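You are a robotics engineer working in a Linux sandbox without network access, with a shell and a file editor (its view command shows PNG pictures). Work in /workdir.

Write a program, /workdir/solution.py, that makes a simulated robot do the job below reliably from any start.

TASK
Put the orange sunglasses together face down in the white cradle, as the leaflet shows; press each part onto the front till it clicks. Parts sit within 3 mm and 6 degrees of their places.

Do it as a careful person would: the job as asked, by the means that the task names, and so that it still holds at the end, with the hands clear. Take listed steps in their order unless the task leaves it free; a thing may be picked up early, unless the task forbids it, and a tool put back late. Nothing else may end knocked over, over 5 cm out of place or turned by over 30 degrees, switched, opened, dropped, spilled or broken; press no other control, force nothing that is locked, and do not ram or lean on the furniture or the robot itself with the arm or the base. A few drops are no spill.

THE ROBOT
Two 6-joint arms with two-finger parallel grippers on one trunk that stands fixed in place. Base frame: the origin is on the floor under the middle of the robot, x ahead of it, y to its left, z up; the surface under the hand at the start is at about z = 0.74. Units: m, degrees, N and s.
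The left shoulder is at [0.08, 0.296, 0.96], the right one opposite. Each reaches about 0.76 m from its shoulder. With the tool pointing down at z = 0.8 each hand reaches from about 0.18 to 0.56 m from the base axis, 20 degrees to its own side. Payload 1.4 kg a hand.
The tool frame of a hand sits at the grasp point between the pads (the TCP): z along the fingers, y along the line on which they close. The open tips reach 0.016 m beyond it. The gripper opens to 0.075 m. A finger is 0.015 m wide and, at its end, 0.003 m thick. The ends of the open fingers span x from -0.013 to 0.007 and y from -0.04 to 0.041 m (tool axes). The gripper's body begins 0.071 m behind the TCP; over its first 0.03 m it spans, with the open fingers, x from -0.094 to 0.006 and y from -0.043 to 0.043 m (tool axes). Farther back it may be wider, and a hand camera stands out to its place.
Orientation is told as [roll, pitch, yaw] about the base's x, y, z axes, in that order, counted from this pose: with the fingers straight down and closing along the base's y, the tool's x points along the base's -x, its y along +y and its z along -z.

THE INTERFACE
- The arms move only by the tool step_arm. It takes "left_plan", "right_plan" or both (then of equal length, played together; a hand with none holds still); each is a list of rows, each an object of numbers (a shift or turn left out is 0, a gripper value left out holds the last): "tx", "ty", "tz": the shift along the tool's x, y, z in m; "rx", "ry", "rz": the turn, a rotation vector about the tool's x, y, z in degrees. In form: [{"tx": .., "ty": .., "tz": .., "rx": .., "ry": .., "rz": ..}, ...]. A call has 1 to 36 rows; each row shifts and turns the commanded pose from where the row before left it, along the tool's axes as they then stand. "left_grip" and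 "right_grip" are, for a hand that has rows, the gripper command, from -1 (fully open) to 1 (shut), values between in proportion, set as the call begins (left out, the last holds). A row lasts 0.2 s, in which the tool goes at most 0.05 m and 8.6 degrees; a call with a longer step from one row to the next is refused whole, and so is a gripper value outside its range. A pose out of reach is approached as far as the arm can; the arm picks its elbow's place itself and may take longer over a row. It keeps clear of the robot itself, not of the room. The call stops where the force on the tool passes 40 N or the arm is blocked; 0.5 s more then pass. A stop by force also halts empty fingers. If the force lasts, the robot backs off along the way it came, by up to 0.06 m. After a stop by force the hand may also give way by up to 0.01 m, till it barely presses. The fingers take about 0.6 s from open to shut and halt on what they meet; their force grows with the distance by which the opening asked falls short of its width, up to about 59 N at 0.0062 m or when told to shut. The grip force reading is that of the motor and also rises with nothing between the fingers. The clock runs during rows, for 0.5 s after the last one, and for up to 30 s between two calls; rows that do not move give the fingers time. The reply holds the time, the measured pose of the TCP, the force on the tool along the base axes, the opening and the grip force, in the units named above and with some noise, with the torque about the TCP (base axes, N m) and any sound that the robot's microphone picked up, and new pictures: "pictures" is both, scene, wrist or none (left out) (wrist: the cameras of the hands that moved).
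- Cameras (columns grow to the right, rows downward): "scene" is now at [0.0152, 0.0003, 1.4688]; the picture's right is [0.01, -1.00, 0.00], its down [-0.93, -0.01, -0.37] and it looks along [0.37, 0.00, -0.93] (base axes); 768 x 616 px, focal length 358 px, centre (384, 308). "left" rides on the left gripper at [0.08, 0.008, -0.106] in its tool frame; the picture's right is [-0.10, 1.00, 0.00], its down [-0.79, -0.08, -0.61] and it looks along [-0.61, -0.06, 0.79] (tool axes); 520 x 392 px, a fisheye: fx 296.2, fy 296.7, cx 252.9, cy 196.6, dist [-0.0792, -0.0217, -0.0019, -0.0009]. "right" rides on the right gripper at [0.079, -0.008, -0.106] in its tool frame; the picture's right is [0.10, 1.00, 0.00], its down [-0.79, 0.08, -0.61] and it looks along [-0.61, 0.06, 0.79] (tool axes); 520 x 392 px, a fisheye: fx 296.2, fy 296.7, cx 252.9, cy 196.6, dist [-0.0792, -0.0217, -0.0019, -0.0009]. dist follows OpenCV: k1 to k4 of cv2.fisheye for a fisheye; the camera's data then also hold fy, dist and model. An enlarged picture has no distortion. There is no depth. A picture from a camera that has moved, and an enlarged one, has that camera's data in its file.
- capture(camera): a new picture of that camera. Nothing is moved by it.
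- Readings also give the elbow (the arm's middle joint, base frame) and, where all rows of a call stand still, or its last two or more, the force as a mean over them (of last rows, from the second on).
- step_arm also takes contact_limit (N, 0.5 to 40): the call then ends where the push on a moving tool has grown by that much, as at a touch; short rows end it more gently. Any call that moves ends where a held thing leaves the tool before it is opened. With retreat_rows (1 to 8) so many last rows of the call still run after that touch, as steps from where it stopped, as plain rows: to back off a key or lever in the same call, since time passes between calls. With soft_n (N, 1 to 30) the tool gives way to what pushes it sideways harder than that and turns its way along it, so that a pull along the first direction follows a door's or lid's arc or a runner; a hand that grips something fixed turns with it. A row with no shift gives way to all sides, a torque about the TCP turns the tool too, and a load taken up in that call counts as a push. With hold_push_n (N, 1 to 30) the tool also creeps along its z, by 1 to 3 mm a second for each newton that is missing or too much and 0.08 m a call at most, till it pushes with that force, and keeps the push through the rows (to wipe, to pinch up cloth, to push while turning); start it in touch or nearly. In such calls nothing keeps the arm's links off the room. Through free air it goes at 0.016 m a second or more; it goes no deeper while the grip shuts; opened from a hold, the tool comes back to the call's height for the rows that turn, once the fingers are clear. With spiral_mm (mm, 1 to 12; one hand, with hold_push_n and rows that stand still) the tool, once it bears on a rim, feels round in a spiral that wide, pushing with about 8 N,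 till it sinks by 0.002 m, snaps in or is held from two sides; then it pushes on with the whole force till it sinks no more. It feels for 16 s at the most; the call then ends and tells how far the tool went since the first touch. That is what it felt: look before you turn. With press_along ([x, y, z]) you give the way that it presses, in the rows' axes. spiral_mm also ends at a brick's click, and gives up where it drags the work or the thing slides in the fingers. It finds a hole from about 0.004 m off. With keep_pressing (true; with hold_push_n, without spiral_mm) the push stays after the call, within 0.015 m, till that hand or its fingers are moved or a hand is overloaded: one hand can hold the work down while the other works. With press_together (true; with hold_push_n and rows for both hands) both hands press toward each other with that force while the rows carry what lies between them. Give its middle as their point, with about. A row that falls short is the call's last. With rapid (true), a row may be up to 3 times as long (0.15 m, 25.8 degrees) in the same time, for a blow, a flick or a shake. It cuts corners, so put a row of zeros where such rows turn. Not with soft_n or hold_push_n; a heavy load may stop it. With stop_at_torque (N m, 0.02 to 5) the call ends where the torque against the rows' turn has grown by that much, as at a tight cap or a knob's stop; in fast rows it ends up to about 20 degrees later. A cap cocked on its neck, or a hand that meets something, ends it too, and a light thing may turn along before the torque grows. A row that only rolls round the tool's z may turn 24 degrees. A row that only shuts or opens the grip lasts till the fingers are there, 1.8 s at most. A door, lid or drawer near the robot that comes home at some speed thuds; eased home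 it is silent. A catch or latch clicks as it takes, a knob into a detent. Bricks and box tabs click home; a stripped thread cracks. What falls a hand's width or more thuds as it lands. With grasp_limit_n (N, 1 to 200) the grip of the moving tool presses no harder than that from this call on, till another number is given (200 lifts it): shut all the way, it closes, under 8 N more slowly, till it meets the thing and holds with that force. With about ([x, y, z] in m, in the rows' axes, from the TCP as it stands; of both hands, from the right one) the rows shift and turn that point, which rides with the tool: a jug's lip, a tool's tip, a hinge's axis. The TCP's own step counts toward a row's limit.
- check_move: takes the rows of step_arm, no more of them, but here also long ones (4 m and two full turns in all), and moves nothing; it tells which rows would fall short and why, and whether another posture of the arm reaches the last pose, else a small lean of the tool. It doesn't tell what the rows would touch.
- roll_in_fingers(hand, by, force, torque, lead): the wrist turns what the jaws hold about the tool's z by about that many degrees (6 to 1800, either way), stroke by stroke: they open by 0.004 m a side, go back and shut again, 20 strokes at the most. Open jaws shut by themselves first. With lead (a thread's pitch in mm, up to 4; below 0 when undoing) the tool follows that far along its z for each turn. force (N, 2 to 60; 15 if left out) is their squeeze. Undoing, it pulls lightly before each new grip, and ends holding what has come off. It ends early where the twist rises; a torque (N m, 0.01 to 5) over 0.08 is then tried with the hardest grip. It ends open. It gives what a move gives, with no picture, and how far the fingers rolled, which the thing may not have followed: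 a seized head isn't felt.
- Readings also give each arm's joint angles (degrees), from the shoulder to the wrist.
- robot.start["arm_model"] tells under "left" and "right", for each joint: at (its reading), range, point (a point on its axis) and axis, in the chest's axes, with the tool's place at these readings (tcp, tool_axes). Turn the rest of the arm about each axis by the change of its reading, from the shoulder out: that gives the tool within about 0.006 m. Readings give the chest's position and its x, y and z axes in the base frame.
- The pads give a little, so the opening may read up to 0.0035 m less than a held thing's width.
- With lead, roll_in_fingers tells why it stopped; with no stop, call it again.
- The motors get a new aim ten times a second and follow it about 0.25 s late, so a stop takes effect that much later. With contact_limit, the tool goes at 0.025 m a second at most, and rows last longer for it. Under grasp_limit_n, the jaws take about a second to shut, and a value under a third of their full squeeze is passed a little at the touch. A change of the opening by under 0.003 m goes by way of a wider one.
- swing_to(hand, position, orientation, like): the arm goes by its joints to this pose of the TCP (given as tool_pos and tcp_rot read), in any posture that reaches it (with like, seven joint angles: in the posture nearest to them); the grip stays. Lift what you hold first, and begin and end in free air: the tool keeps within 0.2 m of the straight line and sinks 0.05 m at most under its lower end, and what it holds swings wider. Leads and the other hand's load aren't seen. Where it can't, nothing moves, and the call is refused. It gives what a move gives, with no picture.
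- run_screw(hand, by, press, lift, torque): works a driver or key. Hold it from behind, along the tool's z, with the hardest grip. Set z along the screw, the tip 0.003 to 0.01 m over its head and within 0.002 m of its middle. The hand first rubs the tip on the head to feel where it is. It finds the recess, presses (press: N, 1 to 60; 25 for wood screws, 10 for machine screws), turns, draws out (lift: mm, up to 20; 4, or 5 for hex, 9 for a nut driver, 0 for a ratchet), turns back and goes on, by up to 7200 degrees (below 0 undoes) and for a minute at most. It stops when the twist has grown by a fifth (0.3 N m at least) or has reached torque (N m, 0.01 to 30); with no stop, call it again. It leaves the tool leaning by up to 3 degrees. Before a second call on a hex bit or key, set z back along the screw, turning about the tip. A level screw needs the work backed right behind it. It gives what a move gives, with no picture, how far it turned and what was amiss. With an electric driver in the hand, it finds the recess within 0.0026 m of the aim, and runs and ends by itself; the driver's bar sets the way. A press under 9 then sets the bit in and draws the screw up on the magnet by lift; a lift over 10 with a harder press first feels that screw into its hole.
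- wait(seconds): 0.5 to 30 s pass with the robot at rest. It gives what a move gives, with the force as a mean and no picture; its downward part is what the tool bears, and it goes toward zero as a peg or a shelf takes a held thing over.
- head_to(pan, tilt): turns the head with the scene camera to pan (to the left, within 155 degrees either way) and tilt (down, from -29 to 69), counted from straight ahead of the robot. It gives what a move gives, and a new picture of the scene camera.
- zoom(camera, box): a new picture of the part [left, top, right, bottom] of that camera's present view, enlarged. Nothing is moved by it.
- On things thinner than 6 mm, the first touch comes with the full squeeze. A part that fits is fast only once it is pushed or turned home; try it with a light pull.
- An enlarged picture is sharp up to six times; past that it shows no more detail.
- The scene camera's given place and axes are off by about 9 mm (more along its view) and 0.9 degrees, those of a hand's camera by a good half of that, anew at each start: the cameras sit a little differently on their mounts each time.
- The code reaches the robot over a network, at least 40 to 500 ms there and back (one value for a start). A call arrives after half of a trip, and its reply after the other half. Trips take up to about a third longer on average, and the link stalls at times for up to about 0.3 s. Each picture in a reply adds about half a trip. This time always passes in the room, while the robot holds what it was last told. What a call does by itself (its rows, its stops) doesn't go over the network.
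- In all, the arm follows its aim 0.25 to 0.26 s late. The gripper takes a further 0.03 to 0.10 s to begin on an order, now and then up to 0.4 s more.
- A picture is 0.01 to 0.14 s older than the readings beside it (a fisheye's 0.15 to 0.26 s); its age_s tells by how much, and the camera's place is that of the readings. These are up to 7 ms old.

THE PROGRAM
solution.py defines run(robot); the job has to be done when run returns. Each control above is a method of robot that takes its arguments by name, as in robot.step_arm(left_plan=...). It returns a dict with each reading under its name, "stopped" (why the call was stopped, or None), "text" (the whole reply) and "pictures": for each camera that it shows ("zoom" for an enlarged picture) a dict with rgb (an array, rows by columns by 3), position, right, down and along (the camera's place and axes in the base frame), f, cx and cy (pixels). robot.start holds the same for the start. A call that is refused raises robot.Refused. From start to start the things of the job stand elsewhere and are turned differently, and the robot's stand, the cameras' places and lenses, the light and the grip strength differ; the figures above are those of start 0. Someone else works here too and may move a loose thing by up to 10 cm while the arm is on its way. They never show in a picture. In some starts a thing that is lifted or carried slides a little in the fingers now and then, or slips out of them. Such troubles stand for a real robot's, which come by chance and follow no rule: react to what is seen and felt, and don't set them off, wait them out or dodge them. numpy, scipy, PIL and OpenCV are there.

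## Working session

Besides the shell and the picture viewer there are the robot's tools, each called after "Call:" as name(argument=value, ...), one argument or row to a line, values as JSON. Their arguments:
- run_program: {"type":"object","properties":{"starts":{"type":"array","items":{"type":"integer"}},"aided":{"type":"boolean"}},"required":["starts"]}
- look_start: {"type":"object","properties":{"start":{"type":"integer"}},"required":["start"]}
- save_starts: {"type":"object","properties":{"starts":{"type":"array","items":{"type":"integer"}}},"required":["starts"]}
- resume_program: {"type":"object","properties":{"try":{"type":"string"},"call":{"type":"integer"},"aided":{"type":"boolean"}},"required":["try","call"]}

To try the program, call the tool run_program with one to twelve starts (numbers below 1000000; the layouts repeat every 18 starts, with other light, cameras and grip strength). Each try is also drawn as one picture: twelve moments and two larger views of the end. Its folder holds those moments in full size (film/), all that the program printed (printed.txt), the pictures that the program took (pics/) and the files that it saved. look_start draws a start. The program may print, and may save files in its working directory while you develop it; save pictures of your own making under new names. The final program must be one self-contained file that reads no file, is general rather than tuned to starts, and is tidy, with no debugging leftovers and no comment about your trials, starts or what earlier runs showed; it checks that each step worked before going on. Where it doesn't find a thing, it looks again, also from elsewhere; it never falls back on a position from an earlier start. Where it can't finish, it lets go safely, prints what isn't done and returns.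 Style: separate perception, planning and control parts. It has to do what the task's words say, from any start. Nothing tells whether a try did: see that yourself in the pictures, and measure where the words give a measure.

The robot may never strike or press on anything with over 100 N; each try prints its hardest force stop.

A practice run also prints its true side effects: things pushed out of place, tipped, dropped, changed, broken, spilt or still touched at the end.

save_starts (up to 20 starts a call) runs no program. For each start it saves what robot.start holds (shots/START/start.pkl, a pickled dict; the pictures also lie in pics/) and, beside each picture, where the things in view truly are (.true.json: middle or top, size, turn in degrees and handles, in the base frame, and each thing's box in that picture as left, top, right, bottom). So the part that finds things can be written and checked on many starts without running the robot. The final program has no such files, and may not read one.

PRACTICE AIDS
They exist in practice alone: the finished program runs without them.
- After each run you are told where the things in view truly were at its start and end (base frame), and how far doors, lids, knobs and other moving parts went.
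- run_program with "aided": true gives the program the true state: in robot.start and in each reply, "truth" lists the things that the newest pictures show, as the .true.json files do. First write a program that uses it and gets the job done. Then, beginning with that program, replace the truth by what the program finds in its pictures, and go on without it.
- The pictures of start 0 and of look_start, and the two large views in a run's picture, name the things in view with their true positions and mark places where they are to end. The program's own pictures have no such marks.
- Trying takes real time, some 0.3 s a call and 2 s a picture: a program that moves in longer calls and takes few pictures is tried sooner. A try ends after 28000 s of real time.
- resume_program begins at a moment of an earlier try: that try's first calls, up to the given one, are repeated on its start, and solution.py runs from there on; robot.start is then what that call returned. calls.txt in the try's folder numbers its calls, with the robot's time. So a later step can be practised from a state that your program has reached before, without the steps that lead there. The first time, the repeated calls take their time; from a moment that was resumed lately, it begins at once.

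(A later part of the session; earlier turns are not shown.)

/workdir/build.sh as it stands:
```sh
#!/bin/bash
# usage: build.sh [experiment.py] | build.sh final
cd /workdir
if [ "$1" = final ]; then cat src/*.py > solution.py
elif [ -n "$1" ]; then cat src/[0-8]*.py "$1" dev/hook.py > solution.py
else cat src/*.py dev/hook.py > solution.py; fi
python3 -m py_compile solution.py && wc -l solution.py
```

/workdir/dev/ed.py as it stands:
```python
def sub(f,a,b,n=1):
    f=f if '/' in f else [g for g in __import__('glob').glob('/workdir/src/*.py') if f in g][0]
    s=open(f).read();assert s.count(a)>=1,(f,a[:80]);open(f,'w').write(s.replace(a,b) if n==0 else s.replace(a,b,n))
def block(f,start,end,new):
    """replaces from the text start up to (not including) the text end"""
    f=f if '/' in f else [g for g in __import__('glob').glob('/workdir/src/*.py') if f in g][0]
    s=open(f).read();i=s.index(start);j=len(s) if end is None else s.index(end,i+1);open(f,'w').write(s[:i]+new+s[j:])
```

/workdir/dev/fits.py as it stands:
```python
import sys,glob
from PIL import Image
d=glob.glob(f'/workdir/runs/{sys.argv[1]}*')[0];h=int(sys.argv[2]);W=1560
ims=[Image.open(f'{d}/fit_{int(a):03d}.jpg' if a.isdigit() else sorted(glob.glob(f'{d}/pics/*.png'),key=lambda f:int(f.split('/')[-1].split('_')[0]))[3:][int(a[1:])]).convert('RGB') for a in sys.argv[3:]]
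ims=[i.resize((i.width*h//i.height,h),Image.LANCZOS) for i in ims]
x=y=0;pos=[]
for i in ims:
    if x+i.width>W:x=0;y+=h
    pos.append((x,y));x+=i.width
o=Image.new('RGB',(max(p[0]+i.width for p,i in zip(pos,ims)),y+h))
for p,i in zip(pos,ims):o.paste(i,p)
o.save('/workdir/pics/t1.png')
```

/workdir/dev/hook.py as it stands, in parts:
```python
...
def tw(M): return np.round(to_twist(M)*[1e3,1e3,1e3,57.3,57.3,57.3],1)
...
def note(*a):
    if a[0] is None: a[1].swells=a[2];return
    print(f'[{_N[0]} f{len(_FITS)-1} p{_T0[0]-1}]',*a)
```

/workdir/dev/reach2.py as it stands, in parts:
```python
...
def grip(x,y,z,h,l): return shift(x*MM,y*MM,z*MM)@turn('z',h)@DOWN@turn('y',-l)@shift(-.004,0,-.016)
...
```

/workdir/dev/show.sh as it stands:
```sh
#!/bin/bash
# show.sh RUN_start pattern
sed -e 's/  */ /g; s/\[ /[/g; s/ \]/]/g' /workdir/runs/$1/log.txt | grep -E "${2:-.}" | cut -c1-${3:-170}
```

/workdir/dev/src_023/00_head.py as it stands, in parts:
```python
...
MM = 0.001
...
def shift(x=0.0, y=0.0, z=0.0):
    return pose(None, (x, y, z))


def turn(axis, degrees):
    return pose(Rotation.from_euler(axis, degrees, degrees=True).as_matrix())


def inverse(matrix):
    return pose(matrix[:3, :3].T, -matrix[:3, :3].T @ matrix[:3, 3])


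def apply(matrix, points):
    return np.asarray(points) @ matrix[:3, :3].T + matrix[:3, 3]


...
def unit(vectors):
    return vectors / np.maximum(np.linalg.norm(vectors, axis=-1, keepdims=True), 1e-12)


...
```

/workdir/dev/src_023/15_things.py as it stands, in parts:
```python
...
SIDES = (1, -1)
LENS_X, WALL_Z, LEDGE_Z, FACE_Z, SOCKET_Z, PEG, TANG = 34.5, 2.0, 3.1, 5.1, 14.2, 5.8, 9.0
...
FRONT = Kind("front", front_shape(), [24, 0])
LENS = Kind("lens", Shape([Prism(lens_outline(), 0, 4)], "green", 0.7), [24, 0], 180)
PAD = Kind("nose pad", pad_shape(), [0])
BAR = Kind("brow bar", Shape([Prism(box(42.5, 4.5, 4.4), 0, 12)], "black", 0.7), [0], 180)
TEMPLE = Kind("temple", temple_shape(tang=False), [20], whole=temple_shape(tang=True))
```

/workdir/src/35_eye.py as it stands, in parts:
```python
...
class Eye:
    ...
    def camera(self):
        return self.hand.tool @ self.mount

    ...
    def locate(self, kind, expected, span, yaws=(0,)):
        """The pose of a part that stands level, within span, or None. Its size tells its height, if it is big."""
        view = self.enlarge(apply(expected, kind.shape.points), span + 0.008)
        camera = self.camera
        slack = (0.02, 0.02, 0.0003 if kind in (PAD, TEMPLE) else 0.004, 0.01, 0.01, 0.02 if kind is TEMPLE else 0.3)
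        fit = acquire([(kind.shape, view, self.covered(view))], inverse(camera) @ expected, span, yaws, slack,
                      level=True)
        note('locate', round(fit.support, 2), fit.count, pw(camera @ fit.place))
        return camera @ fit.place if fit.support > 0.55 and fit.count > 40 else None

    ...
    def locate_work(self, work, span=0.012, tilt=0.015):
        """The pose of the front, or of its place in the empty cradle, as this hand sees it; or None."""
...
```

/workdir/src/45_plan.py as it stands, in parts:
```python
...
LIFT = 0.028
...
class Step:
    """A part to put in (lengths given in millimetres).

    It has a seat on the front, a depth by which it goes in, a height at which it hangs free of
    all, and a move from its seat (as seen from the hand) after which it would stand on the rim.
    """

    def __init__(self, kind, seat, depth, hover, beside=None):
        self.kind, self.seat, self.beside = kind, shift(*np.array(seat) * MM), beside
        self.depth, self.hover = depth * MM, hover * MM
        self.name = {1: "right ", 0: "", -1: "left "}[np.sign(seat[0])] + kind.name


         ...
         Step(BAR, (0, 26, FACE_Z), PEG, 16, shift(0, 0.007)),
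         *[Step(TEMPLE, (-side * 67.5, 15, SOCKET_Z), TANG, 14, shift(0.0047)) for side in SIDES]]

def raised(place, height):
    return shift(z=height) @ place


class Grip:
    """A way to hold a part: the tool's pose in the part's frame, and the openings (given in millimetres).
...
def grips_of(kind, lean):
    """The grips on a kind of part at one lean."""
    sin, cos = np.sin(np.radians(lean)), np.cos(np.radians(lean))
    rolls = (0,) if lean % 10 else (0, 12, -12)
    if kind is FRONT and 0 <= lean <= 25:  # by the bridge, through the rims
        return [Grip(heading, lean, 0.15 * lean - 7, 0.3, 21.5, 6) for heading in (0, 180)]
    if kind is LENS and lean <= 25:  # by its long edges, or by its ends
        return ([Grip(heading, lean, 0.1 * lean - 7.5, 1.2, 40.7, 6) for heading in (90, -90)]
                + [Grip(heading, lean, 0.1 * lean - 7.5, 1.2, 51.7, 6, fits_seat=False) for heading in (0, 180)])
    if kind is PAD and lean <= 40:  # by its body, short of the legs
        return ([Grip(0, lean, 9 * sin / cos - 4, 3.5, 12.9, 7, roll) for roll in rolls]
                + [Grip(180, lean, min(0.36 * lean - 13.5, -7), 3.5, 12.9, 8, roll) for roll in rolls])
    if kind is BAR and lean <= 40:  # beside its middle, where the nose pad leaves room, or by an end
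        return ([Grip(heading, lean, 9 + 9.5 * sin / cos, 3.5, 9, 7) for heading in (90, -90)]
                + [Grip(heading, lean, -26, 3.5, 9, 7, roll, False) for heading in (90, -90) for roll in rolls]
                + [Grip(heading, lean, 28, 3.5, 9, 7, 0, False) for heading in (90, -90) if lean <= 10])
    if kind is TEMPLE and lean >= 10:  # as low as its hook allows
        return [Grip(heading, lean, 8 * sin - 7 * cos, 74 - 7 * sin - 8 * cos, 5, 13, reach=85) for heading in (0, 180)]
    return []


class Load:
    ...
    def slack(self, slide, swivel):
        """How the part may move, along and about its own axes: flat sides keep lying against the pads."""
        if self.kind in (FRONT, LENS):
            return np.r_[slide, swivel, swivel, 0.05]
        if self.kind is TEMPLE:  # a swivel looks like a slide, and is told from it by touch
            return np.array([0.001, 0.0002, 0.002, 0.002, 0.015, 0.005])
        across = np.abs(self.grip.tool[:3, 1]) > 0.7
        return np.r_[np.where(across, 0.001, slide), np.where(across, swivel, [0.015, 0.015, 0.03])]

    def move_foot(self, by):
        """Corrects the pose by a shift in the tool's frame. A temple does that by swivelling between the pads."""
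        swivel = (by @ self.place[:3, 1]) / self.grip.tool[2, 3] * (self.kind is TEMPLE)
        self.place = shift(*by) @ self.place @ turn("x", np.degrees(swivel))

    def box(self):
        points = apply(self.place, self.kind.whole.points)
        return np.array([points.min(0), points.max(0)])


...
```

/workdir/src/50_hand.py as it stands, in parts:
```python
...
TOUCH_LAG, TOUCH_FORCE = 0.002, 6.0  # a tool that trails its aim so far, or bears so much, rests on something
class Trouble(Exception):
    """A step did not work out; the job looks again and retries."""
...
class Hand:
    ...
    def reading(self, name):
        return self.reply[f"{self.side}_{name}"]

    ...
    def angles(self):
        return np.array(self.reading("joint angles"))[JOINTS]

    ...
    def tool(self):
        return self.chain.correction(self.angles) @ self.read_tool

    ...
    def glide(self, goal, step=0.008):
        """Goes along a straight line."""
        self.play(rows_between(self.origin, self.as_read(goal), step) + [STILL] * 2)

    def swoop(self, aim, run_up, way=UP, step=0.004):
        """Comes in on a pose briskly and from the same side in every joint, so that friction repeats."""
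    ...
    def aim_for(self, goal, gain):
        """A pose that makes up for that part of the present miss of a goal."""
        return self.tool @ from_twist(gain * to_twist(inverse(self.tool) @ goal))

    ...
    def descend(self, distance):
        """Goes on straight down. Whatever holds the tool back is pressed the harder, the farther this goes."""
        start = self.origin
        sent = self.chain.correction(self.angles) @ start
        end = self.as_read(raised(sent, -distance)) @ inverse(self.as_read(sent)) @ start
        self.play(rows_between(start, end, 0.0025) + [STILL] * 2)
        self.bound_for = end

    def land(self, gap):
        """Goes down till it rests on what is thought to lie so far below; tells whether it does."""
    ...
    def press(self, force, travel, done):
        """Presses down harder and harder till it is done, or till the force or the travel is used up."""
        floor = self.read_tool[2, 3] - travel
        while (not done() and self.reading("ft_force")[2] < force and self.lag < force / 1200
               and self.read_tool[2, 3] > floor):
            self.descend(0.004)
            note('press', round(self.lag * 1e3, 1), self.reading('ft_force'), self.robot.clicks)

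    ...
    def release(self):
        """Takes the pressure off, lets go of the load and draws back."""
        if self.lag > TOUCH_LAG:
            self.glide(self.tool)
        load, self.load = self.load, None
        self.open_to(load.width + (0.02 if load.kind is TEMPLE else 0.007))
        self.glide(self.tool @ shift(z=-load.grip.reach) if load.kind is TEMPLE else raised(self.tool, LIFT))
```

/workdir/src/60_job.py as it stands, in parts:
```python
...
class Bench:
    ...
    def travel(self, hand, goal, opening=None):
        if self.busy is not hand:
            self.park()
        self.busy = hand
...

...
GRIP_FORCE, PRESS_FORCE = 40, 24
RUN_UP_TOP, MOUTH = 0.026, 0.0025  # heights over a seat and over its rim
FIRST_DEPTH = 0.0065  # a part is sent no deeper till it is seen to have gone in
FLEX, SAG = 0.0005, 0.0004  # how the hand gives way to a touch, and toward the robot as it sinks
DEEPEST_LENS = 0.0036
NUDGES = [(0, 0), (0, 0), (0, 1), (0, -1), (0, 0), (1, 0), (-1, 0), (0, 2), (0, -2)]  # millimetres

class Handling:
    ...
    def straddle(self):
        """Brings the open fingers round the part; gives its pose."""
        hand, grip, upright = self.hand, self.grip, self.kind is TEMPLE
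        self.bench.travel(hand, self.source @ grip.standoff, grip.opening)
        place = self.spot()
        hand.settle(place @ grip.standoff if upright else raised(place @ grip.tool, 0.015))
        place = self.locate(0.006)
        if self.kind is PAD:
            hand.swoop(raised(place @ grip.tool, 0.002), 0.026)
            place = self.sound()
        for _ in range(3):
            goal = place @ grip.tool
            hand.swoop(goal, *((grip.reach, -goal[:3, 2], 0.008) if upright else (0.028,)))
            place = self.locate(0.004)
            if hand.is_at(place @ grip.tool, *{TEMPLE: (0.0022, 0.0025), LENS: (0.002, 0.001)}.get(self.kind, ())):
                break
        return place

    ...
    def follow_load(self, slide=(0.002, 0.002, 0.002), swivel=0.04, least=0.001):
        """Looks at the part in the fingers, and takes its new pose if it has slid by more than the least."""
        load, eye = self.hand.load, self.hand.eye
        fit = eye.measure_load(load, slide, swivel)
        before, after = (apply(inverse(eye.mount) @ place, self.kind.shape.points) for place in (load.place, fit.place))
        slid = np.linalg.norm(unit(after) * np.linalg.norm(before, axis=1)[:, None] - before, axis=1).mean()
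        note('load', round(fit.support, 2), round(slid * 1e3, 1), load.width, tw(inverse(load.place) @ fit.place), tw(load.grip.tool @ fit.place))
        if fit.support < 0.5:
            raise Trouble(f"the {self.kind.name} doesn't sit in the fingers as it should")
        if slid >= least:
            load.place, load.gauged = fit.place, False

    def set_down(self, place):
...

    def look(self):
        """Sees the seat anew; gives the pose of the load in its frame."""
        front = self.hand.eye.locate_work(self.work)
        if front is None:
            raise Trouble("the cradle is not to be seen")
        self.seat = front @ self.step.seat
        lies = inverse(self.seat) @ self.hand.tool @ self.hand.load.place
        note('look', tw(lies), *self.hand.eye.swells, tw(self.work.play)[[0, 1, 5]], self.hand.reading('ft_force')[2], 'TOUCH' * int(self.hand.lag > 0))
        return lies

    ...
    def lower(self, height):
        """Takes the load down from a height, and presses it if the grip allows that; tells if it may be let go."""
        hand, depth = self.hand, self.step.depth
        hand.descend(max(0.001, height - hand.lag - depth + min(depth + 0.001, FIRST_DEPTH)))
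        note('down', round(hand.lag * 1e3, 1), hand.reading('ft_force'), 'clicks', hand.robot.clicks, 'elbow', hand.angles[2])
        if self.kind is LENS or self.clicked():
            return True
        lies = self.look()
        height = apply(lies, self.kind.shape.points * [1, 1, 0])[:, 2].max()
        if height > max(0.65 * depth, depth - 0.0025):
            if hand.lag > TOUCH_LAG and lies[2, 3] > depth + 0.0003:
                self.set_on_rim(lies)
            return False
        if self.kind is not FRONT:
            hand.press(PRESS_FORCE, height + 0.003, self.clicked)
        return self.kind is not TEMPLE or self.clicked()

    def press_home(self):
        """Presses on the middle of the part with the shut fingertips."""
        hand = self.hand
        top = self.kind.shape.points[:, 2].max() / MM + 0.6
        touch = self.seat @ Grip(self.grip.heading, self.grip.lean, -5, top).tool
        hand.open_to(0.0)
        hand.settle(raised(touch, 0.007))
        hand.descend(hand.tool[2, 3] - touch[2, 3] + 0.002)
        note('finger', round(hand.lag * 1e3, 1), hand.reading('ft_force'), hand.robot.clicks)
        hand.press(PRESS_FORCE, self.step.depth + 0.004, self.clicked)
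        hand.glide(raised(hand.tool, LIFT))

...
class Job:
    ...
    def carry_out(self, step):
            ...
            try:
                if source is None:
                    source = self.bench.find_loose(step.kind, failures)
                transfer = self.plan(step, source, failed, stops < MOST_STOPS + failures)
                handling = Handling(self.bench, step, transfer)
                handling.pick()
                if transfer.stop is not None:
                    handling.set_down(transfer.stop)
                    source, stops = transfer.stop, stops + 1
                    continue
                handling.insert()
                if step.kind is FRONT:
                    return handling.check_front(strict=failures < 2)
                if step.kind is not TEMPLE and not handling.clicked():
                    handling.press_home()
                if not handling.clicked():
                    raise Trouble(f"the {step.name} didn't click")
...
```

```bash
cd /workdir && cp -r src dev/src_025 && cat > /tmp/e1.py <<'E'
exec(open('/workdir/dev/ed.py').read())
# --- plan
sub('45_',"""    It has a seat on the front, a depth by which it goes in, a height at which it hangs free of
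    all, and a move from its seat (as seen from the hand) after which it would stand on the rim.
    \"\"\"

    def __init__(self, kind, seat, depth, hover, beside=None):
        self.kind, self.seat, self.beside = kind, shift(*np.array(seat) * MM), beside
        self.depth, self.hover = depth * MM, hover * MM
""","""    It has a seat on the front, a depth by which it goes in, a height at which it hangs free of
    all, and a move from its seat (as seen from the hand) after which it would stand on something
    firm, with the leeway that it has there.
    \"\"\"

    def __init__(self, kind, seat, depth, hover, beside=None, leeway=1.5):
        self.kind, self.seat, self.beside = kind, shift(*np.array(seat) * MM), beside
        self.depth, self.hover, self.leeway = depth * MM, hover * MM, leeway * MM
""")
sub('45_',"""         *[Step(TEMPLE, (-side * 67.5, 15, SOCKET_Z), TANG, 14, shift(0.0047)) for side in SIDES]]""",
"""         *[Step(TEMPLE, (-side * 67.5, 15, SOCKET_Z), TANG, 14, shift(-side * 0.005, -0.034, (WALL_Z - SOCKET_Z) * MM), 3)
           for side in SIDES]]""")
sub('45_',"0.15 * lean - 7, 0.3, 21.5, 6)","0.15 * lean - 7, 0.7, 21.5, 6)")
sub('45_',"""        return [Grip(heading, lean, 8 * sin - 7 * cos, 74 - 7 * sin - 8 * cos, 5, 13, reach=85) for heading in (0, 180)]""",
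"""        return [Grip(0, lean, 8 * sin - 7 * cos, 74 - 7 * sin - 8 * cos, 5, 13, reach=85)]""")
block('45_',"    def move_foot(self, by):","    def box(self):",'''    def raise_foot(self, rise, camera):
        """Corrects the pose along a camera's ray, so that the part rises. A temple swivels between the pads."""
        ray = unit(self.place[:3, 3] - camera[:3, 3])
        by = ray * rise / (ray @ self.place[:3, 2])
        swivel = (by @ self.place[:3, 1]) / self.grip.tool[2, 3] * (self.kind is TEMPLE)
        self.place = shift(*by) @ self.place @ turn("x", np.degrees(swivel))

''')
# --- eye
sub('35_',"""        return camera @ fit.place if fit.support > 0.55 and fit.count > 40 else None""",
"""        shaded = kind is PAD and span < 0.01  # its pale colour fades in the hand's shadow
        return camera @ fit.place if fit.support > (0.33 if shaded else 0.55) and fit.count > 40 else None""")
# --- job
sub('60_',"""*{TEMPLE: (0.0022, 0.0025), LENS: (0.002, 0.001)}.get(self.kind, ())):""","""*GRIP_TOLERANCES[self.kind]):""")
sub('60_',"""DEEPEST_LENS = 0.0036
""","""DEEPEST_GRIP = 0.0036  # of a flat part, beyond the plan
GRIP_TOLERANCES = {FRONT: (0.002, 0.001), LENS: (0.002, 0.001), PAD: (0.0016, 0.0016), BAR: (0.0016, 0.0016),
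                   TEMPLE: (0.0022, 0.0025)}  # sideways and in height
""")
sub('60_',"""        if slid >= least:
            load.place, load.gauged = fit.place, False
""","""        if self.kind is TEMPLE:
            slide, load.place = (inverse(load.place) @ fit.place)[2, 3], fit.place
            if load.gauged:  # light touches swivel it, but don't slide it
                load.raise_foot(-slide, eye.mount)
        elif slid >= least:
            load.place, load.gauged = fit.place, False
""")
block('60_',"    def look(self):","    def press_home(self):",'''    def look(self, offset=np.eye(4)):
        """Sees the seat anew; gives the pose of the load relative to a place that is offset from it."""
        front = self.hand.eye.locate_work(self.work)
        if front is None:
            raise Trouble("the cradle is not to be seen")
        self.seat = front @ self.step.seat
        lies = inverse(self.seat @ offset) @ self.hand.tool @ self.hand.load.place
        note('look', tw(lies), *self.hand.eye.swells, tw(self.work.play)[[0, 1, 5]], self.hand.reading('ft_force')[2], 'TOUCH' * int(self.hand.lag > 0))
        return lies

    def miss(self, lies):
        """How far sideways the ends of the load are from where they should be."""
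        ends = np.outer(SIDES, [0.7 * self.kind.shape.points[:, 0].max(), 0, 0])
        return np.linalg.norm((apply(lies, ends) - ends)[:, :2], axis=1).max()

    def hover(self, offset, gap, tolerance, rehearsed):
        """Brings the load to hang a gap over the rim, moved by an offset from its seat; gives its height."""
        hand, step = self.hand, self.step
        height = step.depth + gap if rehearsed else max(step.hover, step.depth + gap)
        aim = self.seat @ offset @ inverse(hand.load.place)
        for looks in range(8):
            hand.swoop(raised(aim, height), RUN_UP_TOP - height)
            lies = self.look(offset)
            miss, low = self.miss(lies), height < step.depth + gap + 0.0015
            if self.clicked() or low and miss < tolerance * (1 + looks / 5) and abs(lies[2, 3] - height) < gap:
                break
            goal = raised(self.seat @ offset @ inverse(hand.load.place), height)
            aim = raised(hand.aim_for(goal, 1.0 if miss > 0.0012 else 0.65), -height)
            if miss < 0.002:
                height = step.depth + gap
        return lies[2, 3]

    def gauge(self):
        """Stands the load on something firm beside its seat.

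        A picture tells badly how far away a small thing is, which would put it off sideways as much as in
        height. Standing, its height is known, so its pose can be set right along the camera's ray.
        """
        hand, step = self.hand, self.step
        facing = turn("z", self.grip.heading)
        beside = facing @ step.beside @ inverse(facing)
        height = self.hover(beside, 0.0045, step.leeway, False)
        if not hand.land(height - hand.lag - step.depth):
            raise Trouble(f"the {self.kind.name} touches nothing")
        if self.kind is TEMPLE:
            self.follow_load()
        self.set_standing(self.look(beside))
        if self.kind is TEMPLE:
            hand.glide(raised(hand.tool, LIFT))
            self.follow_load()

    def set_standing(self, lies):
        """Corrects the load's pose, which was seen to lie so while it stood at the height of the rim."""
        load = self.hand.load
        load.raise_foot(np.clip(self.step.depth - lies[2, 3], -0.015, 0.015), self.hand.eye.mount)
        load.gauged = True
        note('gauged', round((self.step.depth - lies[2, 3]) * 1e3, 1))

    def clicked(self):
        return self.hand.robot.clicks > 0

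    def insert(self):
        """Lowers the load into its seat and lets go."""
        hand, step = self.hand, self.step
        self.bench.travel(hand, raised(self.seat @ inverse(hand.load.place), LIFT))
        hand.robot.clicks = 0
        lead = shift(y=SAG * (self.kind is FRONT))
        for tries, nudge in enumerate(NUDGES):
            self.follow_load()
            if self.kind in (FRONT, LENS) and (self.grip.tool @ hand.load.place)[2, 3] > DEEPEST_GRIP:
                raise Trouble(f"the fingertips stand out under the {self.kind.name}")
            if not tries:
                self.look()
            if step.beside is not None and (not hand.load.gauged or tries == len(NUDGES) // 2):
                self.gauge()
            height = self.hover(lead @ shift(*np.array(nudge) * MM), MOUTH, 0.0005, hand.load.gauged or tries > 0)
            if self.clicked() or self.lower(height):
                return hand.release()
            hand.glide(raised(hand.tool, LIFT))
        raise Trouble(f"the {self.kind.name} doesn't go in")

    def lower(self, height):
        """Takes the load down from a height, and presses it if the grip allows that; tells if it may be let go."""
        hand, depth = self.hand, self.step.depth
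        hand.descend(max(0.001, height - hand.lag - depth + min(depth + 0.001, FIRST_DEPTH)))
        note('down', round(hand.lag * 1e3, 1), hand.reading('ft_force'), 'clicks', hand.robot.clicks, 'elbow', hand.angles[2])
        if self.kind is LENS or self.clicked():
            return True
        lies = self.look()
        height = apply(lies, self.kind.shape.points * [1, 1, 0])[:, 2].max()
        if self.kind is FRONT:  # fingertips that reach the floor may hold it up, over its place
            floored = hand.tip_height < self.seat[2, 3] + 0.0008 and self.miss(lies) < 0.0008
            return floored or height < 0.65 * depth
        if height > depth - 0.0025:
            if hand.lag > TOUCH_LAG and lies[2, 3] > depth + 0.0003:
                self.set_standing(lies)
            return False
        hand.press(PRESS_FORCE, height + 0.003, self.clicked)
        hand.load.gauged = False
        return self.kind is not TEMPLE or self.clicked()

''')
sub('60_',"source, stops = transfer.stop, stops + 1","source, stops, failed = transfer.stop, stops + 1, []")
E
python3 /tmp/e1.py && ./build.sh && grep -n "move_foot\|set_on_rim\|DEEPEST_LENS" src/*.py
```

```text
1928 solution.py
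```

```bash
cd /workdir && python3 - <<'E'
exec(open('/workdir/dev/ed.py').read())
sub('60_',"        if height > depth - 0.0025:\n","        if height > max(0.65 * depth, depth - 0.0025):\n")
E
./build.sh
```

```text
1928 solution.py
```

Call:
run_program(
  starts=[27,28,58],
)

```text
start 27: the program ran to its end; ended at 823 s after 378 calls; force stops 0; side effects: none; picture: runs/026_start27/film.png
truly, at the start (base frame, m): frame front middle [0.422, 0.308, 0.771], turned -87.0 degrees; sun lens middle [0.226, 0.322, 0.766], turned -95.0 degrees; sun lens middle [0.219, 0.233, 0.766], turned -95.0 degrees; nose pad middle [0.211, -0.074, 0.746], turned -67.0 degrees; brow bar middle [0.446, -0.024, 0.746], turned 48.0 degrees; temple arm middle [0.304, -0.175, 0.82], turned -96.0 degrees; temple arm middle [0.298, -0.235, 0.82], turned -96.0 degrees; lens holder middle [0.222, 0.277, 0.752], turned -95.0 degrees; temple holder middle [0.31, -0.206, 0.75], turned -96.0 degrees; frame rest middle [0.419, 0.307, 0.752], turned -87.0 degrees; leaflet middle [0.598, 0.051, 0.873], turned -89.0 degrees
truly, at the end (base frame, m): frame front middle [0.361, 0.05, 0.771], turned -89.0 degrees; sun lens middle [0.359, 0.016, 0.77], turned 93.0 degrees; sun lens middle [0.357, 0.085, 0.768], turned 90.0 degrees; nose pad middle [0.363, 0.05, 0.775], turned -89.0 degrees; brow bar middle [0.384, 0.051, 0.776], turned 91.0 degrees; temple arm middle [0.36, 0.118, 0.837], turned -87.0 degrees; temple arm middle [0.362, -0.017, 0.839], turned -89.0 degrees; lens holder middle [0.222, 0.277, 0.752], turned -95.0 degrees; frame rest middle [0.419, 0.307, 0.752], turned -87.0 degrees; temple holder middle [0.31, -0.206, 0.75], turned -96.0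 degrees; head block middle [0.317, 0.8, 0.766], turned -90.0 degrees; temple bar middle [0.385, 0.78, 0.748], turned -90.0 degrees; temple bar middle [0.439, 0.78, 0.748], turned -90.0 degrees; temple bar middle [0.493, 0.78, 0.748], turned -90.0 degrees

start 28: the program ran to its end; ended at 620 s after 279 calls; force stops 0; side effects: none; picture: runs/026_start28/film.png
truly, at the start (base frame, m): frame front middle [0.578, 0.262, 0.771], turned -72.0 degrees; sun lens middle [0.434, 0.251, 0.766], turned -76.0 degrees; sun lens middle [0.455, 0.164, 0.766], turned -76.0 degrees; nose pad middle [0.495, -0.347, 0.746], turned 16.0 degrees; brow bar middle [0.383, -0.209, 0.746], turned -134.0 degrees; temple arm middle [0.602, -0.173, 0.82], turned -84.0 degrees; temple arm middle [0.609, -0.233, 0.82], turned -84.0 degrees; lens holder middle [0.445, 0.207, 0.752], turned -76.0 degrees; head block middle [0.467, 0.75, 0.766], turned -90.0 degrees; frame rest middle [0.575, 0.261, 0.752], turned -72.0 degrees; temple bar middle [0.535, 0.73, 0.748], turned -90.0 degrees
truly, at the end (base frame, m): frame front middle [0.51, 0.001, 0.769], turned -90.0 degrees; sun lens middle [0.508, -0.034, 0.767], turned -89.0 degrees; sun lens middle [0.507, 0.035, 0.767], turned -89.0 degrees; nose pad middle [0.513, 0.001, 0.773], turned -89.0 degrees; brow bar middle [0.533, 0.001, 0.773], turned -89.0 degrees; temple arm middle [0.513, 0.068, 0.836], turned -90.0 degrees; temple arm middle [0.514, -0.067, 0.836], turned -91.0 degrees; head block middle [0.467, 0.75, 0.766], turned -90.0 degrees; lens holder middle [0.445, 0.207, 0.752], turned -76.0 degrees; tier beam middle [0.412, 0.829, 0.752], turned -90.0 degrees; temple bar middle [0.535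, 0.73, 0.748], turned -90.0 degrees

start 58: the program ran to its end; ended at 26 s after 20 calls; force stops 0; side effects: none; picture: runs/026_start58/film.png
truly, at the start (base frame, m): frame front middle [0.485, 0.251, 0.771], turned -56.0 degrees; sun lens middle [0.252, 0.279, 0.766], turned -88.0 degrees; sun lens middle [0.256, 0.189, 0.766], turned -88.0 degrees; nose pad middle [0.348, -0.143, 0.746], turned 25.0 degrees; brow bar middle [0.547, 0.054, 0.746], turned 73.0 degrees; temple arm middle [0.48, -0.109, 0.82], turned -84.0 degrees; temple arm middle [0.487, -0.169, 0.82], turned -84.0 degrees; lens holder middle [0.254, 0.234, 0.752], turned -88.0 degrees; frame rest middle [0.483, 0.249, 0.752], turned -56.0 degrees; leaflet middle [0.71, 0.139, 0.873], turned -81.0 degrees; temple holder middle [0.492, -0.138, 0.75], turned -84.0 degrees
truly, at the end (base frame, m): frame front middle [0.485, 0.251, 0.771], turned -56.0 degrees; sun lens middle [0.252, 0.279, 0.766], turned -88.0 degrees; sun lens middle [0.256, 0.189, 0.766], turned -88.0 degrees; nose pad middle [0.348, -0.143, 0.746], turned 25.0 degrees; brow bar middle [0.547, 0.054, 0.746], turned 73.0 degrees; temple arm middle [0.48, -0.109, 0.82], turned -84.0 degrees; temple arm middle [0.487, -0.169, 0.82], turned -84.0 degrees; lens holder middle [0.254, 0.234, 0.752], turned -88.0 degrees; frame rest middle [0.483, 0.249, 0.752], turned -56.0 degrees; temple bar middle [0.435, 0.83, 0.748], turned -90.0 degrees
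```

```bash
cd /workdir; python3 dev/brief.py 026; cat runs/026_start58/log.txt
```

```text
##### 026_start27
 [30 f15] front left 0 0 0 : sssL(-0.1,1.,0.6) L(-0.1,-0.5,0.1) 3x(-0.8,0.2,6.3) 1x(-1.1,-0.4,1.9) G0.1 2x(0.5,0.2,4.8) D0.3 1x(-0.,0.1,-0.5) front ['-0.2', '-0.1'] 
 [63 f40] right lens left 0 -90 0 : sssL(0.3,0.,0.3)  5x(-0.4,-0.3,3.5) D1.7 F6! 
 [95 f66] left lens left -5 180 22 (248.0,20.0,740.0 yaw 30.0: sssL(-0.2,1.3,0.9) 
 [111 f70] left lens left 0 -90 0 : sssL(-0.3,-0.,0.6)  4x(-0.2,0.2,4.8) D1.2 F4! 
 [141 f92] nose pad left 0 0 0 : s** [147 f94] the nose pad is not where it was 
 [154 f95] nose pad left 0 0 0 : ** [157 f96] the nose pad is not where it was 
 [164 f97] nose pad left 0 0 10 : ** [167 f98] the nose pad is not where it was 
 [174 f99] nose pad left 0 0 20 : ** [177 f100] the nose pad is not where it was 
 [184 f101] nose pad right -5 0 22 (263.2,14.4,740.0 yaw -150.0: ssS-1.1 ssL(-0.2,3.,-3.2) 
 [206 f108] nose pad left 0 0 0 : ssS0.7 sssL(-0.3,-0.7,0.2)  3x(0.,-0.3,10.) 1x(-0.1,-0.6,5.) G0.8 2x(0.3,0.4,8.4) D1.7 1x(-0.3,0.1,1.) P9! 
 [245 f144] brow bar left 0 -90 2 : sssL(-0.7,-0.1,2.)  4x(-0.6,0.1,11.3) 1x(-0.9,0.2,3.8) G2.0 3x(-0.1,0.,8.9) D1.5 1x(-0.5,-0.5,1.4) P13 P19! 
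 [284 f187] left temple right 30 0 23 : ssssL(-0.2,0.3,2.3)  2x(2.6,1.3,12.8)  1x(2.3,1.7,10.1) G-1.1  4x(0.1,0.5,11.1) D4.1 1x(0.1,2.5,8.4)  4x(-0.3,-0.3,13.2) D1.0 1x(-0.3,-0.9,3.9) P3 P9! 
 [335 f249] right temple right 10 0 7 : sssL(-0.1,0.1,1.8)  2x(1.4,-0.3,15.4)  1x(1.9,-1.,12.7) G-3.7  2x(0.,0.2,11.4) D6.5 1x(-0.3,0.2,10.8) G-1.8  4x(0.4,-0.3,10.6) D0.7 1x(0.1,-1.4,3.5) P5 P14! 
##### 026_start28
 [30 f15] front left 20 0 17 : sssL(-0.,0.2,0.9)  3x(-0.1,0.8,7.3) 1x(-0.6,0.2,2.1) G-0.1 2x(-0.4,0.3,3.6) D0.8 1x(-0.6,0.7,0.) front ['-0.8', '-0.3'] 
 [63 f40] right lens left 25 -90 30 : sssL(0.6,-0.1,1.4)  4x(-0.1,0.5,5.) D2.3 F3 P10! 
 [94 f62] left lens left 20 -90 15 : sssL(0.5,-0.1,1.1)  5x(-0.3,-0.2,3.9) D1.7 F4 P11! 
 [126 f88] nose pad right 20 0 24 : ssS-3.6 sssL(0.2,-0.8,0.3)  3x(-0.4,-0.1,8.5) 1x(-1.3,1.2,4.9) G0.9 1x(-0.1,-0.1,9.9) D0.5! 
 [161 f116] brow bar right 35 90 27 : sssL(-0.,-0.1,0.1)  4x(-0.3,0.9,13.3) 1x(-0.9,0.8,4.3) G1.5 5x(-0.1,0.2,9.) D0.7! 
 [199 f163] left temple right 40 0 30 : sssL(-0.6,-0.2,0.4)  3x(-0.2,1.2,15.8)  1x(-0.6,2.8,10.6) G-1.6  6x(-0.2,-0.,12.9) D-0.5 1x(0.2,0.7,1.8) P3 P9! 
 [243 f215] right temple right 25 0 18 : ssssL(0.1,-3.,-1.3)  3x(0.1,0.7,15.8)  1x(-0.1,0.7,11.2) G-2.2  2x(-0.1,0.1,11.9) D-0.1 1x(-0.8,0.1,2.8) P4! 
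##### 026_start58
   Stopped, as the right camera doesn't make out its fingers. Not fitted: front, right lens, left lens, nose pad, brow bar, left temple, right temple.
[7 f1 p2] calib 0.99 [ 0.8 -3.6 -7.5  0.   0.2  0. ]
[14 f3 p5] calib 0.26 [-8.4  7.9 -4.4 -0.  -0.  -0.1]
[20 f5 p8] calib 0.28 [-4.7  4.   4.1  0.  -0.1  0. ]
Stopped, as the right camera doesn't make out its fingers. Not fitted: front, right lens, left lens, nose pad, brow bar, left temple, right temple.
```

```bash
cd /workdir && python3 dev/fits.py 026_start58 380 2 3 p4 5 && cp pics/t1.png pics/t2.png && python3 dev/fits.py 026_start27 380 92 93 94 96 98 100 102 103; dev/show.sh 026_start27 . 170 | awk '/\[141 /,/\[206 /' | head -40
```

```text
[141 f92 p60] found ['(219.9,-49.3,740.0 yaw -65.9 tilt 0.0)']
[141 f92 p60] == nose pad left lean 0 heading 0 cost 0 False
[144 f93 p61] locate 0.58 139 (219.3,-52.4,740.0 yaw -65.9 tilt 0.0)
[144 f93 p61] seen [-1.6 2.6 -48.6 -0. 0.5 0.1]
[147 f94 p62] locate 0.14 30 (217.0,-54.3,740.0 yaw -62.5 tilt 0.0)
[147 f94 p62] TROUBLE the nose pad is not where it was
[154 f95 p64] found ['(219.8,-49.3,740.0 yaw -65.9 tilt 0.0)']
[154 f95 p64] == nose pad left lean 0 heading 0 cost 0 False
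[157 f96 p65] locate 0.0 0 (254.1,-62.9,740.0 yaw -68.6 tilt 0.0)
[157 f96 p65] TROUBLE the nose pad is not where it was
[164 f97 p67] found ['(212.0,-49.6,740.0 yaw -65.8 tilt 0.0)']
[164 f97 p67] == nose pad left lean 0 heading 0 cost 10 False
[167 f98 p68] locate 0.1 17 (245.7,-62.5,740.0 yaw -59.9 tilt 0.0)
[167 f98 p68] TROUBLE the nose pad is not where it was
[174 f99 p70] found ['(212.1,-49.5,740.0 yaw -65.7 tilt 0.0)']
[174 f99 p70] == nose pad left lean 0 heading 0 cost 20 False
[177 f100 p71] locate 0.1 13 (245.8,-61.6,740.0 yaw -76.3 tilt 0.0)
[177 f100 p71] TROUBLE the nose pad is not where it was
[184 f101 p73] found ['(227.5,-52.2,740.0 yaw -65.8 tilt 0.0)']
[184 f101 p73] == nose pad right lean -5 heading 0 cost 22 (263.2,14.4,740.0 yaw -150.0 tilt 0.0)
[187 f102 p74] locate 0.68 167 (217.1,-50.8,740.0 yaw -65.5 tilt 0.1)
[187 f102 p74] seen [-13.4 -9.6 -46.3 0.2 -0.4 0.8]
[190 f103 p75] locate 0.65 152 (215.8,-50.1,739.9 yaw -65.9 tilt 0.1)
[190 f103 p75] seen [-0. -0.4 -14.7 -0. 0.2 -0.3]
[192 f103 p75] land 0.6 [-0.7, 1.1, 5.1]
[193 f103 p75] land 2.4 [-0.7, -0.5, 12.7]
[193 f103 p75] sounded -1.1
[194 f104 p76] locate 0.66 150 (215.7,-50.5,738.8 yaw -65.6 tilt 0.2)
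[194 f104 p76] seen [1. -0.2 4. -0.1 0. 0.2]
[196 f105 p77] locate 0.57 134 (216.2,-50.4,738.8 yaw -66.0 tilt 0.2)
[196 f105 p77] seen [0.9 -0.6 -0.3 -0.1 0.3 -0.5]
[199 f108 p78] load 0.89 0.2 0.0131 [-0.2 1.7 -3.3 0.7 -0.1 0.1] [-0.2 3. -3.2 1.1 -0.1 0.1]
[202 f108 p78] land 0.0 [-0.5, -1.3, 2.4]
[203 f108 p78] land 2.1 [0.1, -0.6, 4.5]
[206 f108 p78] == nose pad left lean 0 heading 0 cost 0 False
```

```bash
cd /workdir && dev/show.sh 026_start27 . 170 | awk '/\[245 /,/xxxx/' | grep -v "locate\|seen"
```

```text
[245 f144 p94] found ['(450.8,2.1,740.0 yaw 48.1 tilt 0.0)']
[245 f144 p94] == brow bar left lean 0 heading -90 cost 2 False
[255 f148 p98] load 1.0 0.2 0.0085 [0. -0.1 0.1 -0.1 -0.3 0.1] [-0.7 -0.1 2. -0.1 0. 0.1]
[257 f149 p99] load 0.99 0.1 0.0085 [0. 0. -0.1 -0. -0.3 0.1] [-0.7 -0.1 1.9 -0.1 -0.2 0.2]
[258 f153 p100] look [0.2 -3.5 28.1 -0. 0.3 -1.3] 0.91 [-0.9 2. 0.7 -0.5 -0.2 0.1] 1.0 0.84 [-0.4 -0.2 0.1] -1.4 
[260 f157 p101] look [0.6 1.6 22.3 0.4 -0.2 0.8] 0.98 [-0.5 0.6 -0.2 -0.3 -0.2 -0.1] 1.0 0.95 [-0.5 -0.1 0.] 2.0 
[262 f161 p102] look [0.7 0.7 12.8 0.1 -0.1 0.3] 0.96 [-0.4 0.3 0.2 -0.1 -0.1 -0.1] 1.0 0.87 [-0.4 -0.1 0.] 0.6 
[264 f165 p103] look [-0.6 0.1 11.3 -0.2 -0. 0.2] 0.95 [-0.5 0.3 -0.1 -0. -0.1 -0.] 1.0 0.88 [-0.4 -0. 0.] 1.8 
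[265 f165 p103] land 1.5 [-2.2, 0.1, 5.8]
[266 f165 p103] land 3.5 [-1.4, 0.1, 8.6]
[267 f169 p104] look [-0.9 0.2 3.8 -0.3 0. 0.2] 0.91 [0. -0.3 -0.6 0.1 -0. 0.] 0.99 0.82 [-0.4 -0. -0.] 8.6 TOUCH
[267 f169 p104] gauged 2.0
[269 f173 p105] look [1.8 -0.1 8.8 -0.1 0.1 -0.2] 0.9 [-0.1 0.1 0.3 0.1 -0.1 0.1] 1.0 0.81 [-0.4 0. -0.] 2.6 
[271 f177 p106] look [0.1 -0.8 8.5 0.1 -0.2 0.3] 0.89 [-0.4 0.1 0.1 0.1 0. 0.] 0.99 0.77 [-0.5 0. -0.] 0.9 
[273 f181 p107] look [-0.1 0. 8.9 0.1 0.2 -0.] 0.89 [0.2 -0.3 0.1 0. -0.1 -0.1] 0.99 0.77 [-0.4 0. -0.] 1.5 
[274 f181 p107] down 1.5 [0.4, -0.6, 5.6] clicks 0 elbow 79.9
[275 f185 p108] look [-0.5 -0.5 1.4 -0. 0.3 -0.] 0.9 [0.4 -0.3 -0.4 -0.1 -0. -0.1] 0.99 0.8 [-0.3 0. -0.1] 5.6 TOUCH
[276 f185 p108] press 4.3 [-1.1, 0.5, 12.7] 0
[277 f185 p108] press 6.8 [1.4, -1.2, 19.4] 1
[284 f187 p111] found ['(316.5,-153.2,760.0 yaw -94.4 tilt 0.0)', '(310.8,-212.6,760.0 yaw -95.3 tilt 0.0)']
[284 f187 p111] == left temple right lean 30 heading 0 cost 23 False
[295 f192 p116] load 0.84 0.3 0.0041 [-0.2 0. 0.3 -0. 0.1 0.1] [-0.2 0.3 2.3 0.2 0.1 0.1]
[297 f193 p117] load 0.73 0.1 0.0041 [0. 0. 0. -0. -0.1 0.1] [-0.2 0.3 2.3 0.2 0. 0.2]
[298 f197 p118] look [-0.1 -3.2 28.4 -1.2 -0. -4.3] 0.61 [-1.8 4.6 1.8 0.6 0.2 5.3] 0.88 0.81 [1.3 5.5 4.7] -1.2 
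[300 f201 p119] look [2.6 1.3 12.8 0.1 -1.1 -1.3] 0.84 [-0.5 -2.1 -0. 0.7 0.5 -0.1] 0.96 0.83 [1.3 6.3 5.7] 0.1 
[301 f201 p119] land 3.5 [-1.1, 3.2, 9.5]
[302 f202 p120] load 0.76 0.2 0.0041 [0.3 0. 0.2 -0. -0.2 0.] [0.1 0.3 2.5 0.2 -0.2 0.2]
[303 f206 p121] look [2.3 1.7 10.1 0.2 -1.3 -0.8] 0.92 [0. -1.4 -0.9 0.4 0.1 -0.] 0.98 0.85 [1.2 6.4 5.6] 9.5 TOUCH
[303 f206 p121] gauged -1.1
[305 f207 p122] load 0.85 0.2 0.0041 [-0.2 0. -0.2 -0. 0.2 0.1] [-0.2 1.3 1.2 0.9 0. 0.3]
[307 f211 p123] look [0.4 -1.3 16.7 0.2 0.2 0.] 0.87 [0.2 -0.2 0.1 0.2 0.1 -0.1] 0.97 0.78 [1.2 6.3 5.4] 2.0 
[309 f215 p124] look [0.8 0.1 11.2 -0.2 0.2 -0.2] 0.84 [0.2 -0.3 -0.3 0.2 0. 0.] 0.97 0.75 [1.3 6.4 5.4] 2.5 
[311 f219 p125] look [-0.8 0.7 12.1 0.1 0. 0.1] 0.86 [0.2 -0.1 -0. 0.2 -0.1 -0.1] 0.97 0.77 [1.3 6.2 5.3] 1.5 
[313 f223 p126] look [0.1 0.5 11.1 -0.2 -0.1 0.1] 0.83 [-0. -0.4 -0.2 0.2 0.1 0.1] 0.97 0.74 [1.3 6.3 5.3] 1.9 
[314 f223 p126] down 4.1 [-0.4, 1.3, 10.4] clicks 0 elbow 63.3
[315 f227 p127] look [0.1 2.5 8.4 0.3 0.8 2.3] 0.69 [-1.3 -4.4 0.4 0. -1.1 -2.4] 0.96 0.66 [0.4 3. 4.1] 10.4 TOUCH
[317 f228 p128] load 0.79 0.1 0.0041 [-0.1 0. -0. -0. -0. 0.1] [-0.2 1.1 1.3 0.8 0. 0.3]
[319 f232 p129] look [-0.2 -2. 15.6 -0.1 -0.6 1.7] 0.86 [-0.1 0.5 0. 0.5 -0.2 -0.9] 1.0 0.88 [0.1 2.1 2.3] 1.4 
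[321 f236 p130] look [-0.2 1. 11.5 0.4 -0.1 -0.] 0.94 [-0. 0.8 -0.2 0. -0.1 0.2] 1.0 0.87 [0. 1.8 2.1] 1.6 
[323 f240 p131] look [1.4 -0.3 8.9 0.1 -0.1 -0.9] 0.85 [0.1 1.1 0.6 -0.2 -0.1 0.4] 1.0 0.84 [-0. 1.8 2.7] 1.4 
[325 f244 p132] look [-0.3 -0.3 13.2 -0.2 -0.1 0.9] 0.94 [0. 0.5 -0.1 0.1 0. -0.] 1.0 0.85 [-0.1 1.8 2.] 2.2 
[326 f244 p132] down 1.0 [-0.5, 0.3, 2.1] clicks 0 elbow 61.3
[327 f248 p133] look [-0.3 -0.9 3.9 -0.2 -0.1 1.9] 0.89 [-0.1 0.2 -0.3 0.1 -0.1 0.] 1.0 0.87 [-0.2 1.4 1.1] 2.1 TOUCH
[328 f248 p133] press 1.3 [-1.4, -0.6, 2.9] 0
[329 f248 p133] press 3.3 [-0.2, 3.1, 8.8] 1
[335 f249 p135] found ['(310.9,-212.6,760.0 yaw -95.5 tilt 0.0)']
[335 f249 p135] == right temple right lean 10 heading 0 cost 7 False
[344 f253 p139] load 0.93 0.3 0.0041 [-0.1 0. 0.5 -0. 0.1 0.1] [-0.1 0.1 1.8 0.6 0.1 0.1]
[346 f254 p140] load 0.9 0.2 0.0041 [0. 0. -0.3 -0. 0.1 0.1] [-0.1 0.1 1.5 0.6 0.1 0.3]
[347 f258 p141] look [-1.9 0.3 30.9 0.2 0.8 0.2] 0.95 [-0.4 -4.2 0.3 -0.3 -0. 0.6] 0.96 0.96 [-0.7 1.6 1.1] -1.2 
[349 f262 p142] look [1.4 -0.3 15.4 -0. -0.9 -0.6] 0.96 [0.8 -1.4 0.1 -0. 0.1 0.2] 0.97 0.95 [-0.7 1.7 1.2] 0.9 
[350 f262 p142] land 5.8 [0.8, 0.8, 16.7]
[351 f263 p143] load 0.72 0.1 0.0041 [-0.1 0. 0.1 -0. 0.1 0.1] [-0.2 0.1 1.6 0.6 0.2 0.4]
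[352 f267 p144] look [1.9 -1. 12.7 -0.2 -0.8 -0.2] 0.96 [0.7 -1.1 -1.3 -0.1 -0. 0.1] 0.97 0.95 [-0.7 1.7 1.2] 16.7 TOUCH
[352 f267 p144] gauged -3.7
[354 f268 p145] load 0.8 0.1 0.0041 [0. 0. -0. -0. 0. 0.1] [-0.4 2.1 -2.1 2. 0.2 0.5]
[356 f272 p146] look [1.2 -1.6 15.2 0. -0.7 -0.4] 0.98 [0.2 0.5 0.7 -0.2 0.4 0.2] 0.99 0.96 [-0.7 1.7 1.2] 1.7 
[358 f276 p147] look [0. 0.2 11.4 0.1 -0. 0.1] 0.97 [0.2 0.1 0.2 -0.2 0.3 0.2] 0.97 0.98 [-0.8 1.5 1.] 2.2 
[359 f276 p147] down 6.5 [1.7, 1.1, 16.1] clicks 0 elbow 78.9
[360 f280 p148] look [-0.3 0.2 10.8 0.1 0.1 0.5] 0.98 [0.9 -0.1 -1.8 -0.2 0.2 0.2] 0.97 0.98 [-0.8 1.5 0.8] 16.1 TOUCH
[360 f280 p148] gauged -1.8
[362 f281 p149] load 0.95 0.2 0.0041 [0.1 0. -0.3 -0. 0. 0.1] [-0.4 3.1 -4.1 2.6 0.3 0.6]
[364 f285 p150] look [1. -1.1 14.9 0.1 -0.1 0.3] 0.98 [-0.4 0.4 1. 0. 0.3 0.1] 0.99 0.98 [-0.9 1.3 0.8] 1.0 
[366 f289 p151] look [-0.6 -0. 11.3 0.1 0.2 -0.3] 0.98 [0. 0.3 0.2 -0.1 0.2 -0.] 0.98 0.98 [-0.9 1.3 0.9] 2.4 
[368 f293 p152] look [-0.1 0.8 10.9 0.2 -0. -0.1] 0.98 [0.3 0.1 0.1 -0.1 0.2 0.1] 0.97 0.99 [-1. 1.3 0.9] 1.6 
[370 f297 p153] look [0.4 -0.3 10.6 -0.2 0. -0.] 0.98 [-0. -0.3 0. -0.1 0.2 0.1] 0.99 0.98 [-1. 1.3 0.9] 1.5 
[371 f297 p153] down 0.7 [-0.5, 0.3, 2.0] clicks 0 elbow 78.6
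[372 f301 p154] look [0.1 -1.4 3.5 -0.2 0. -0.4] 0.97 [-0.1 -0.1 -0.3 -0.2 0.3 0.2] 0.97 0.99 [-0.9 1.3 1.2] 2.0 TOUCH
[373 f301 p154] press 1.8 [-0.7, -1.2, 4.7] 0
[374 f301 p154] press 4.7 [2.1, 1.8, 13.5] 1
```

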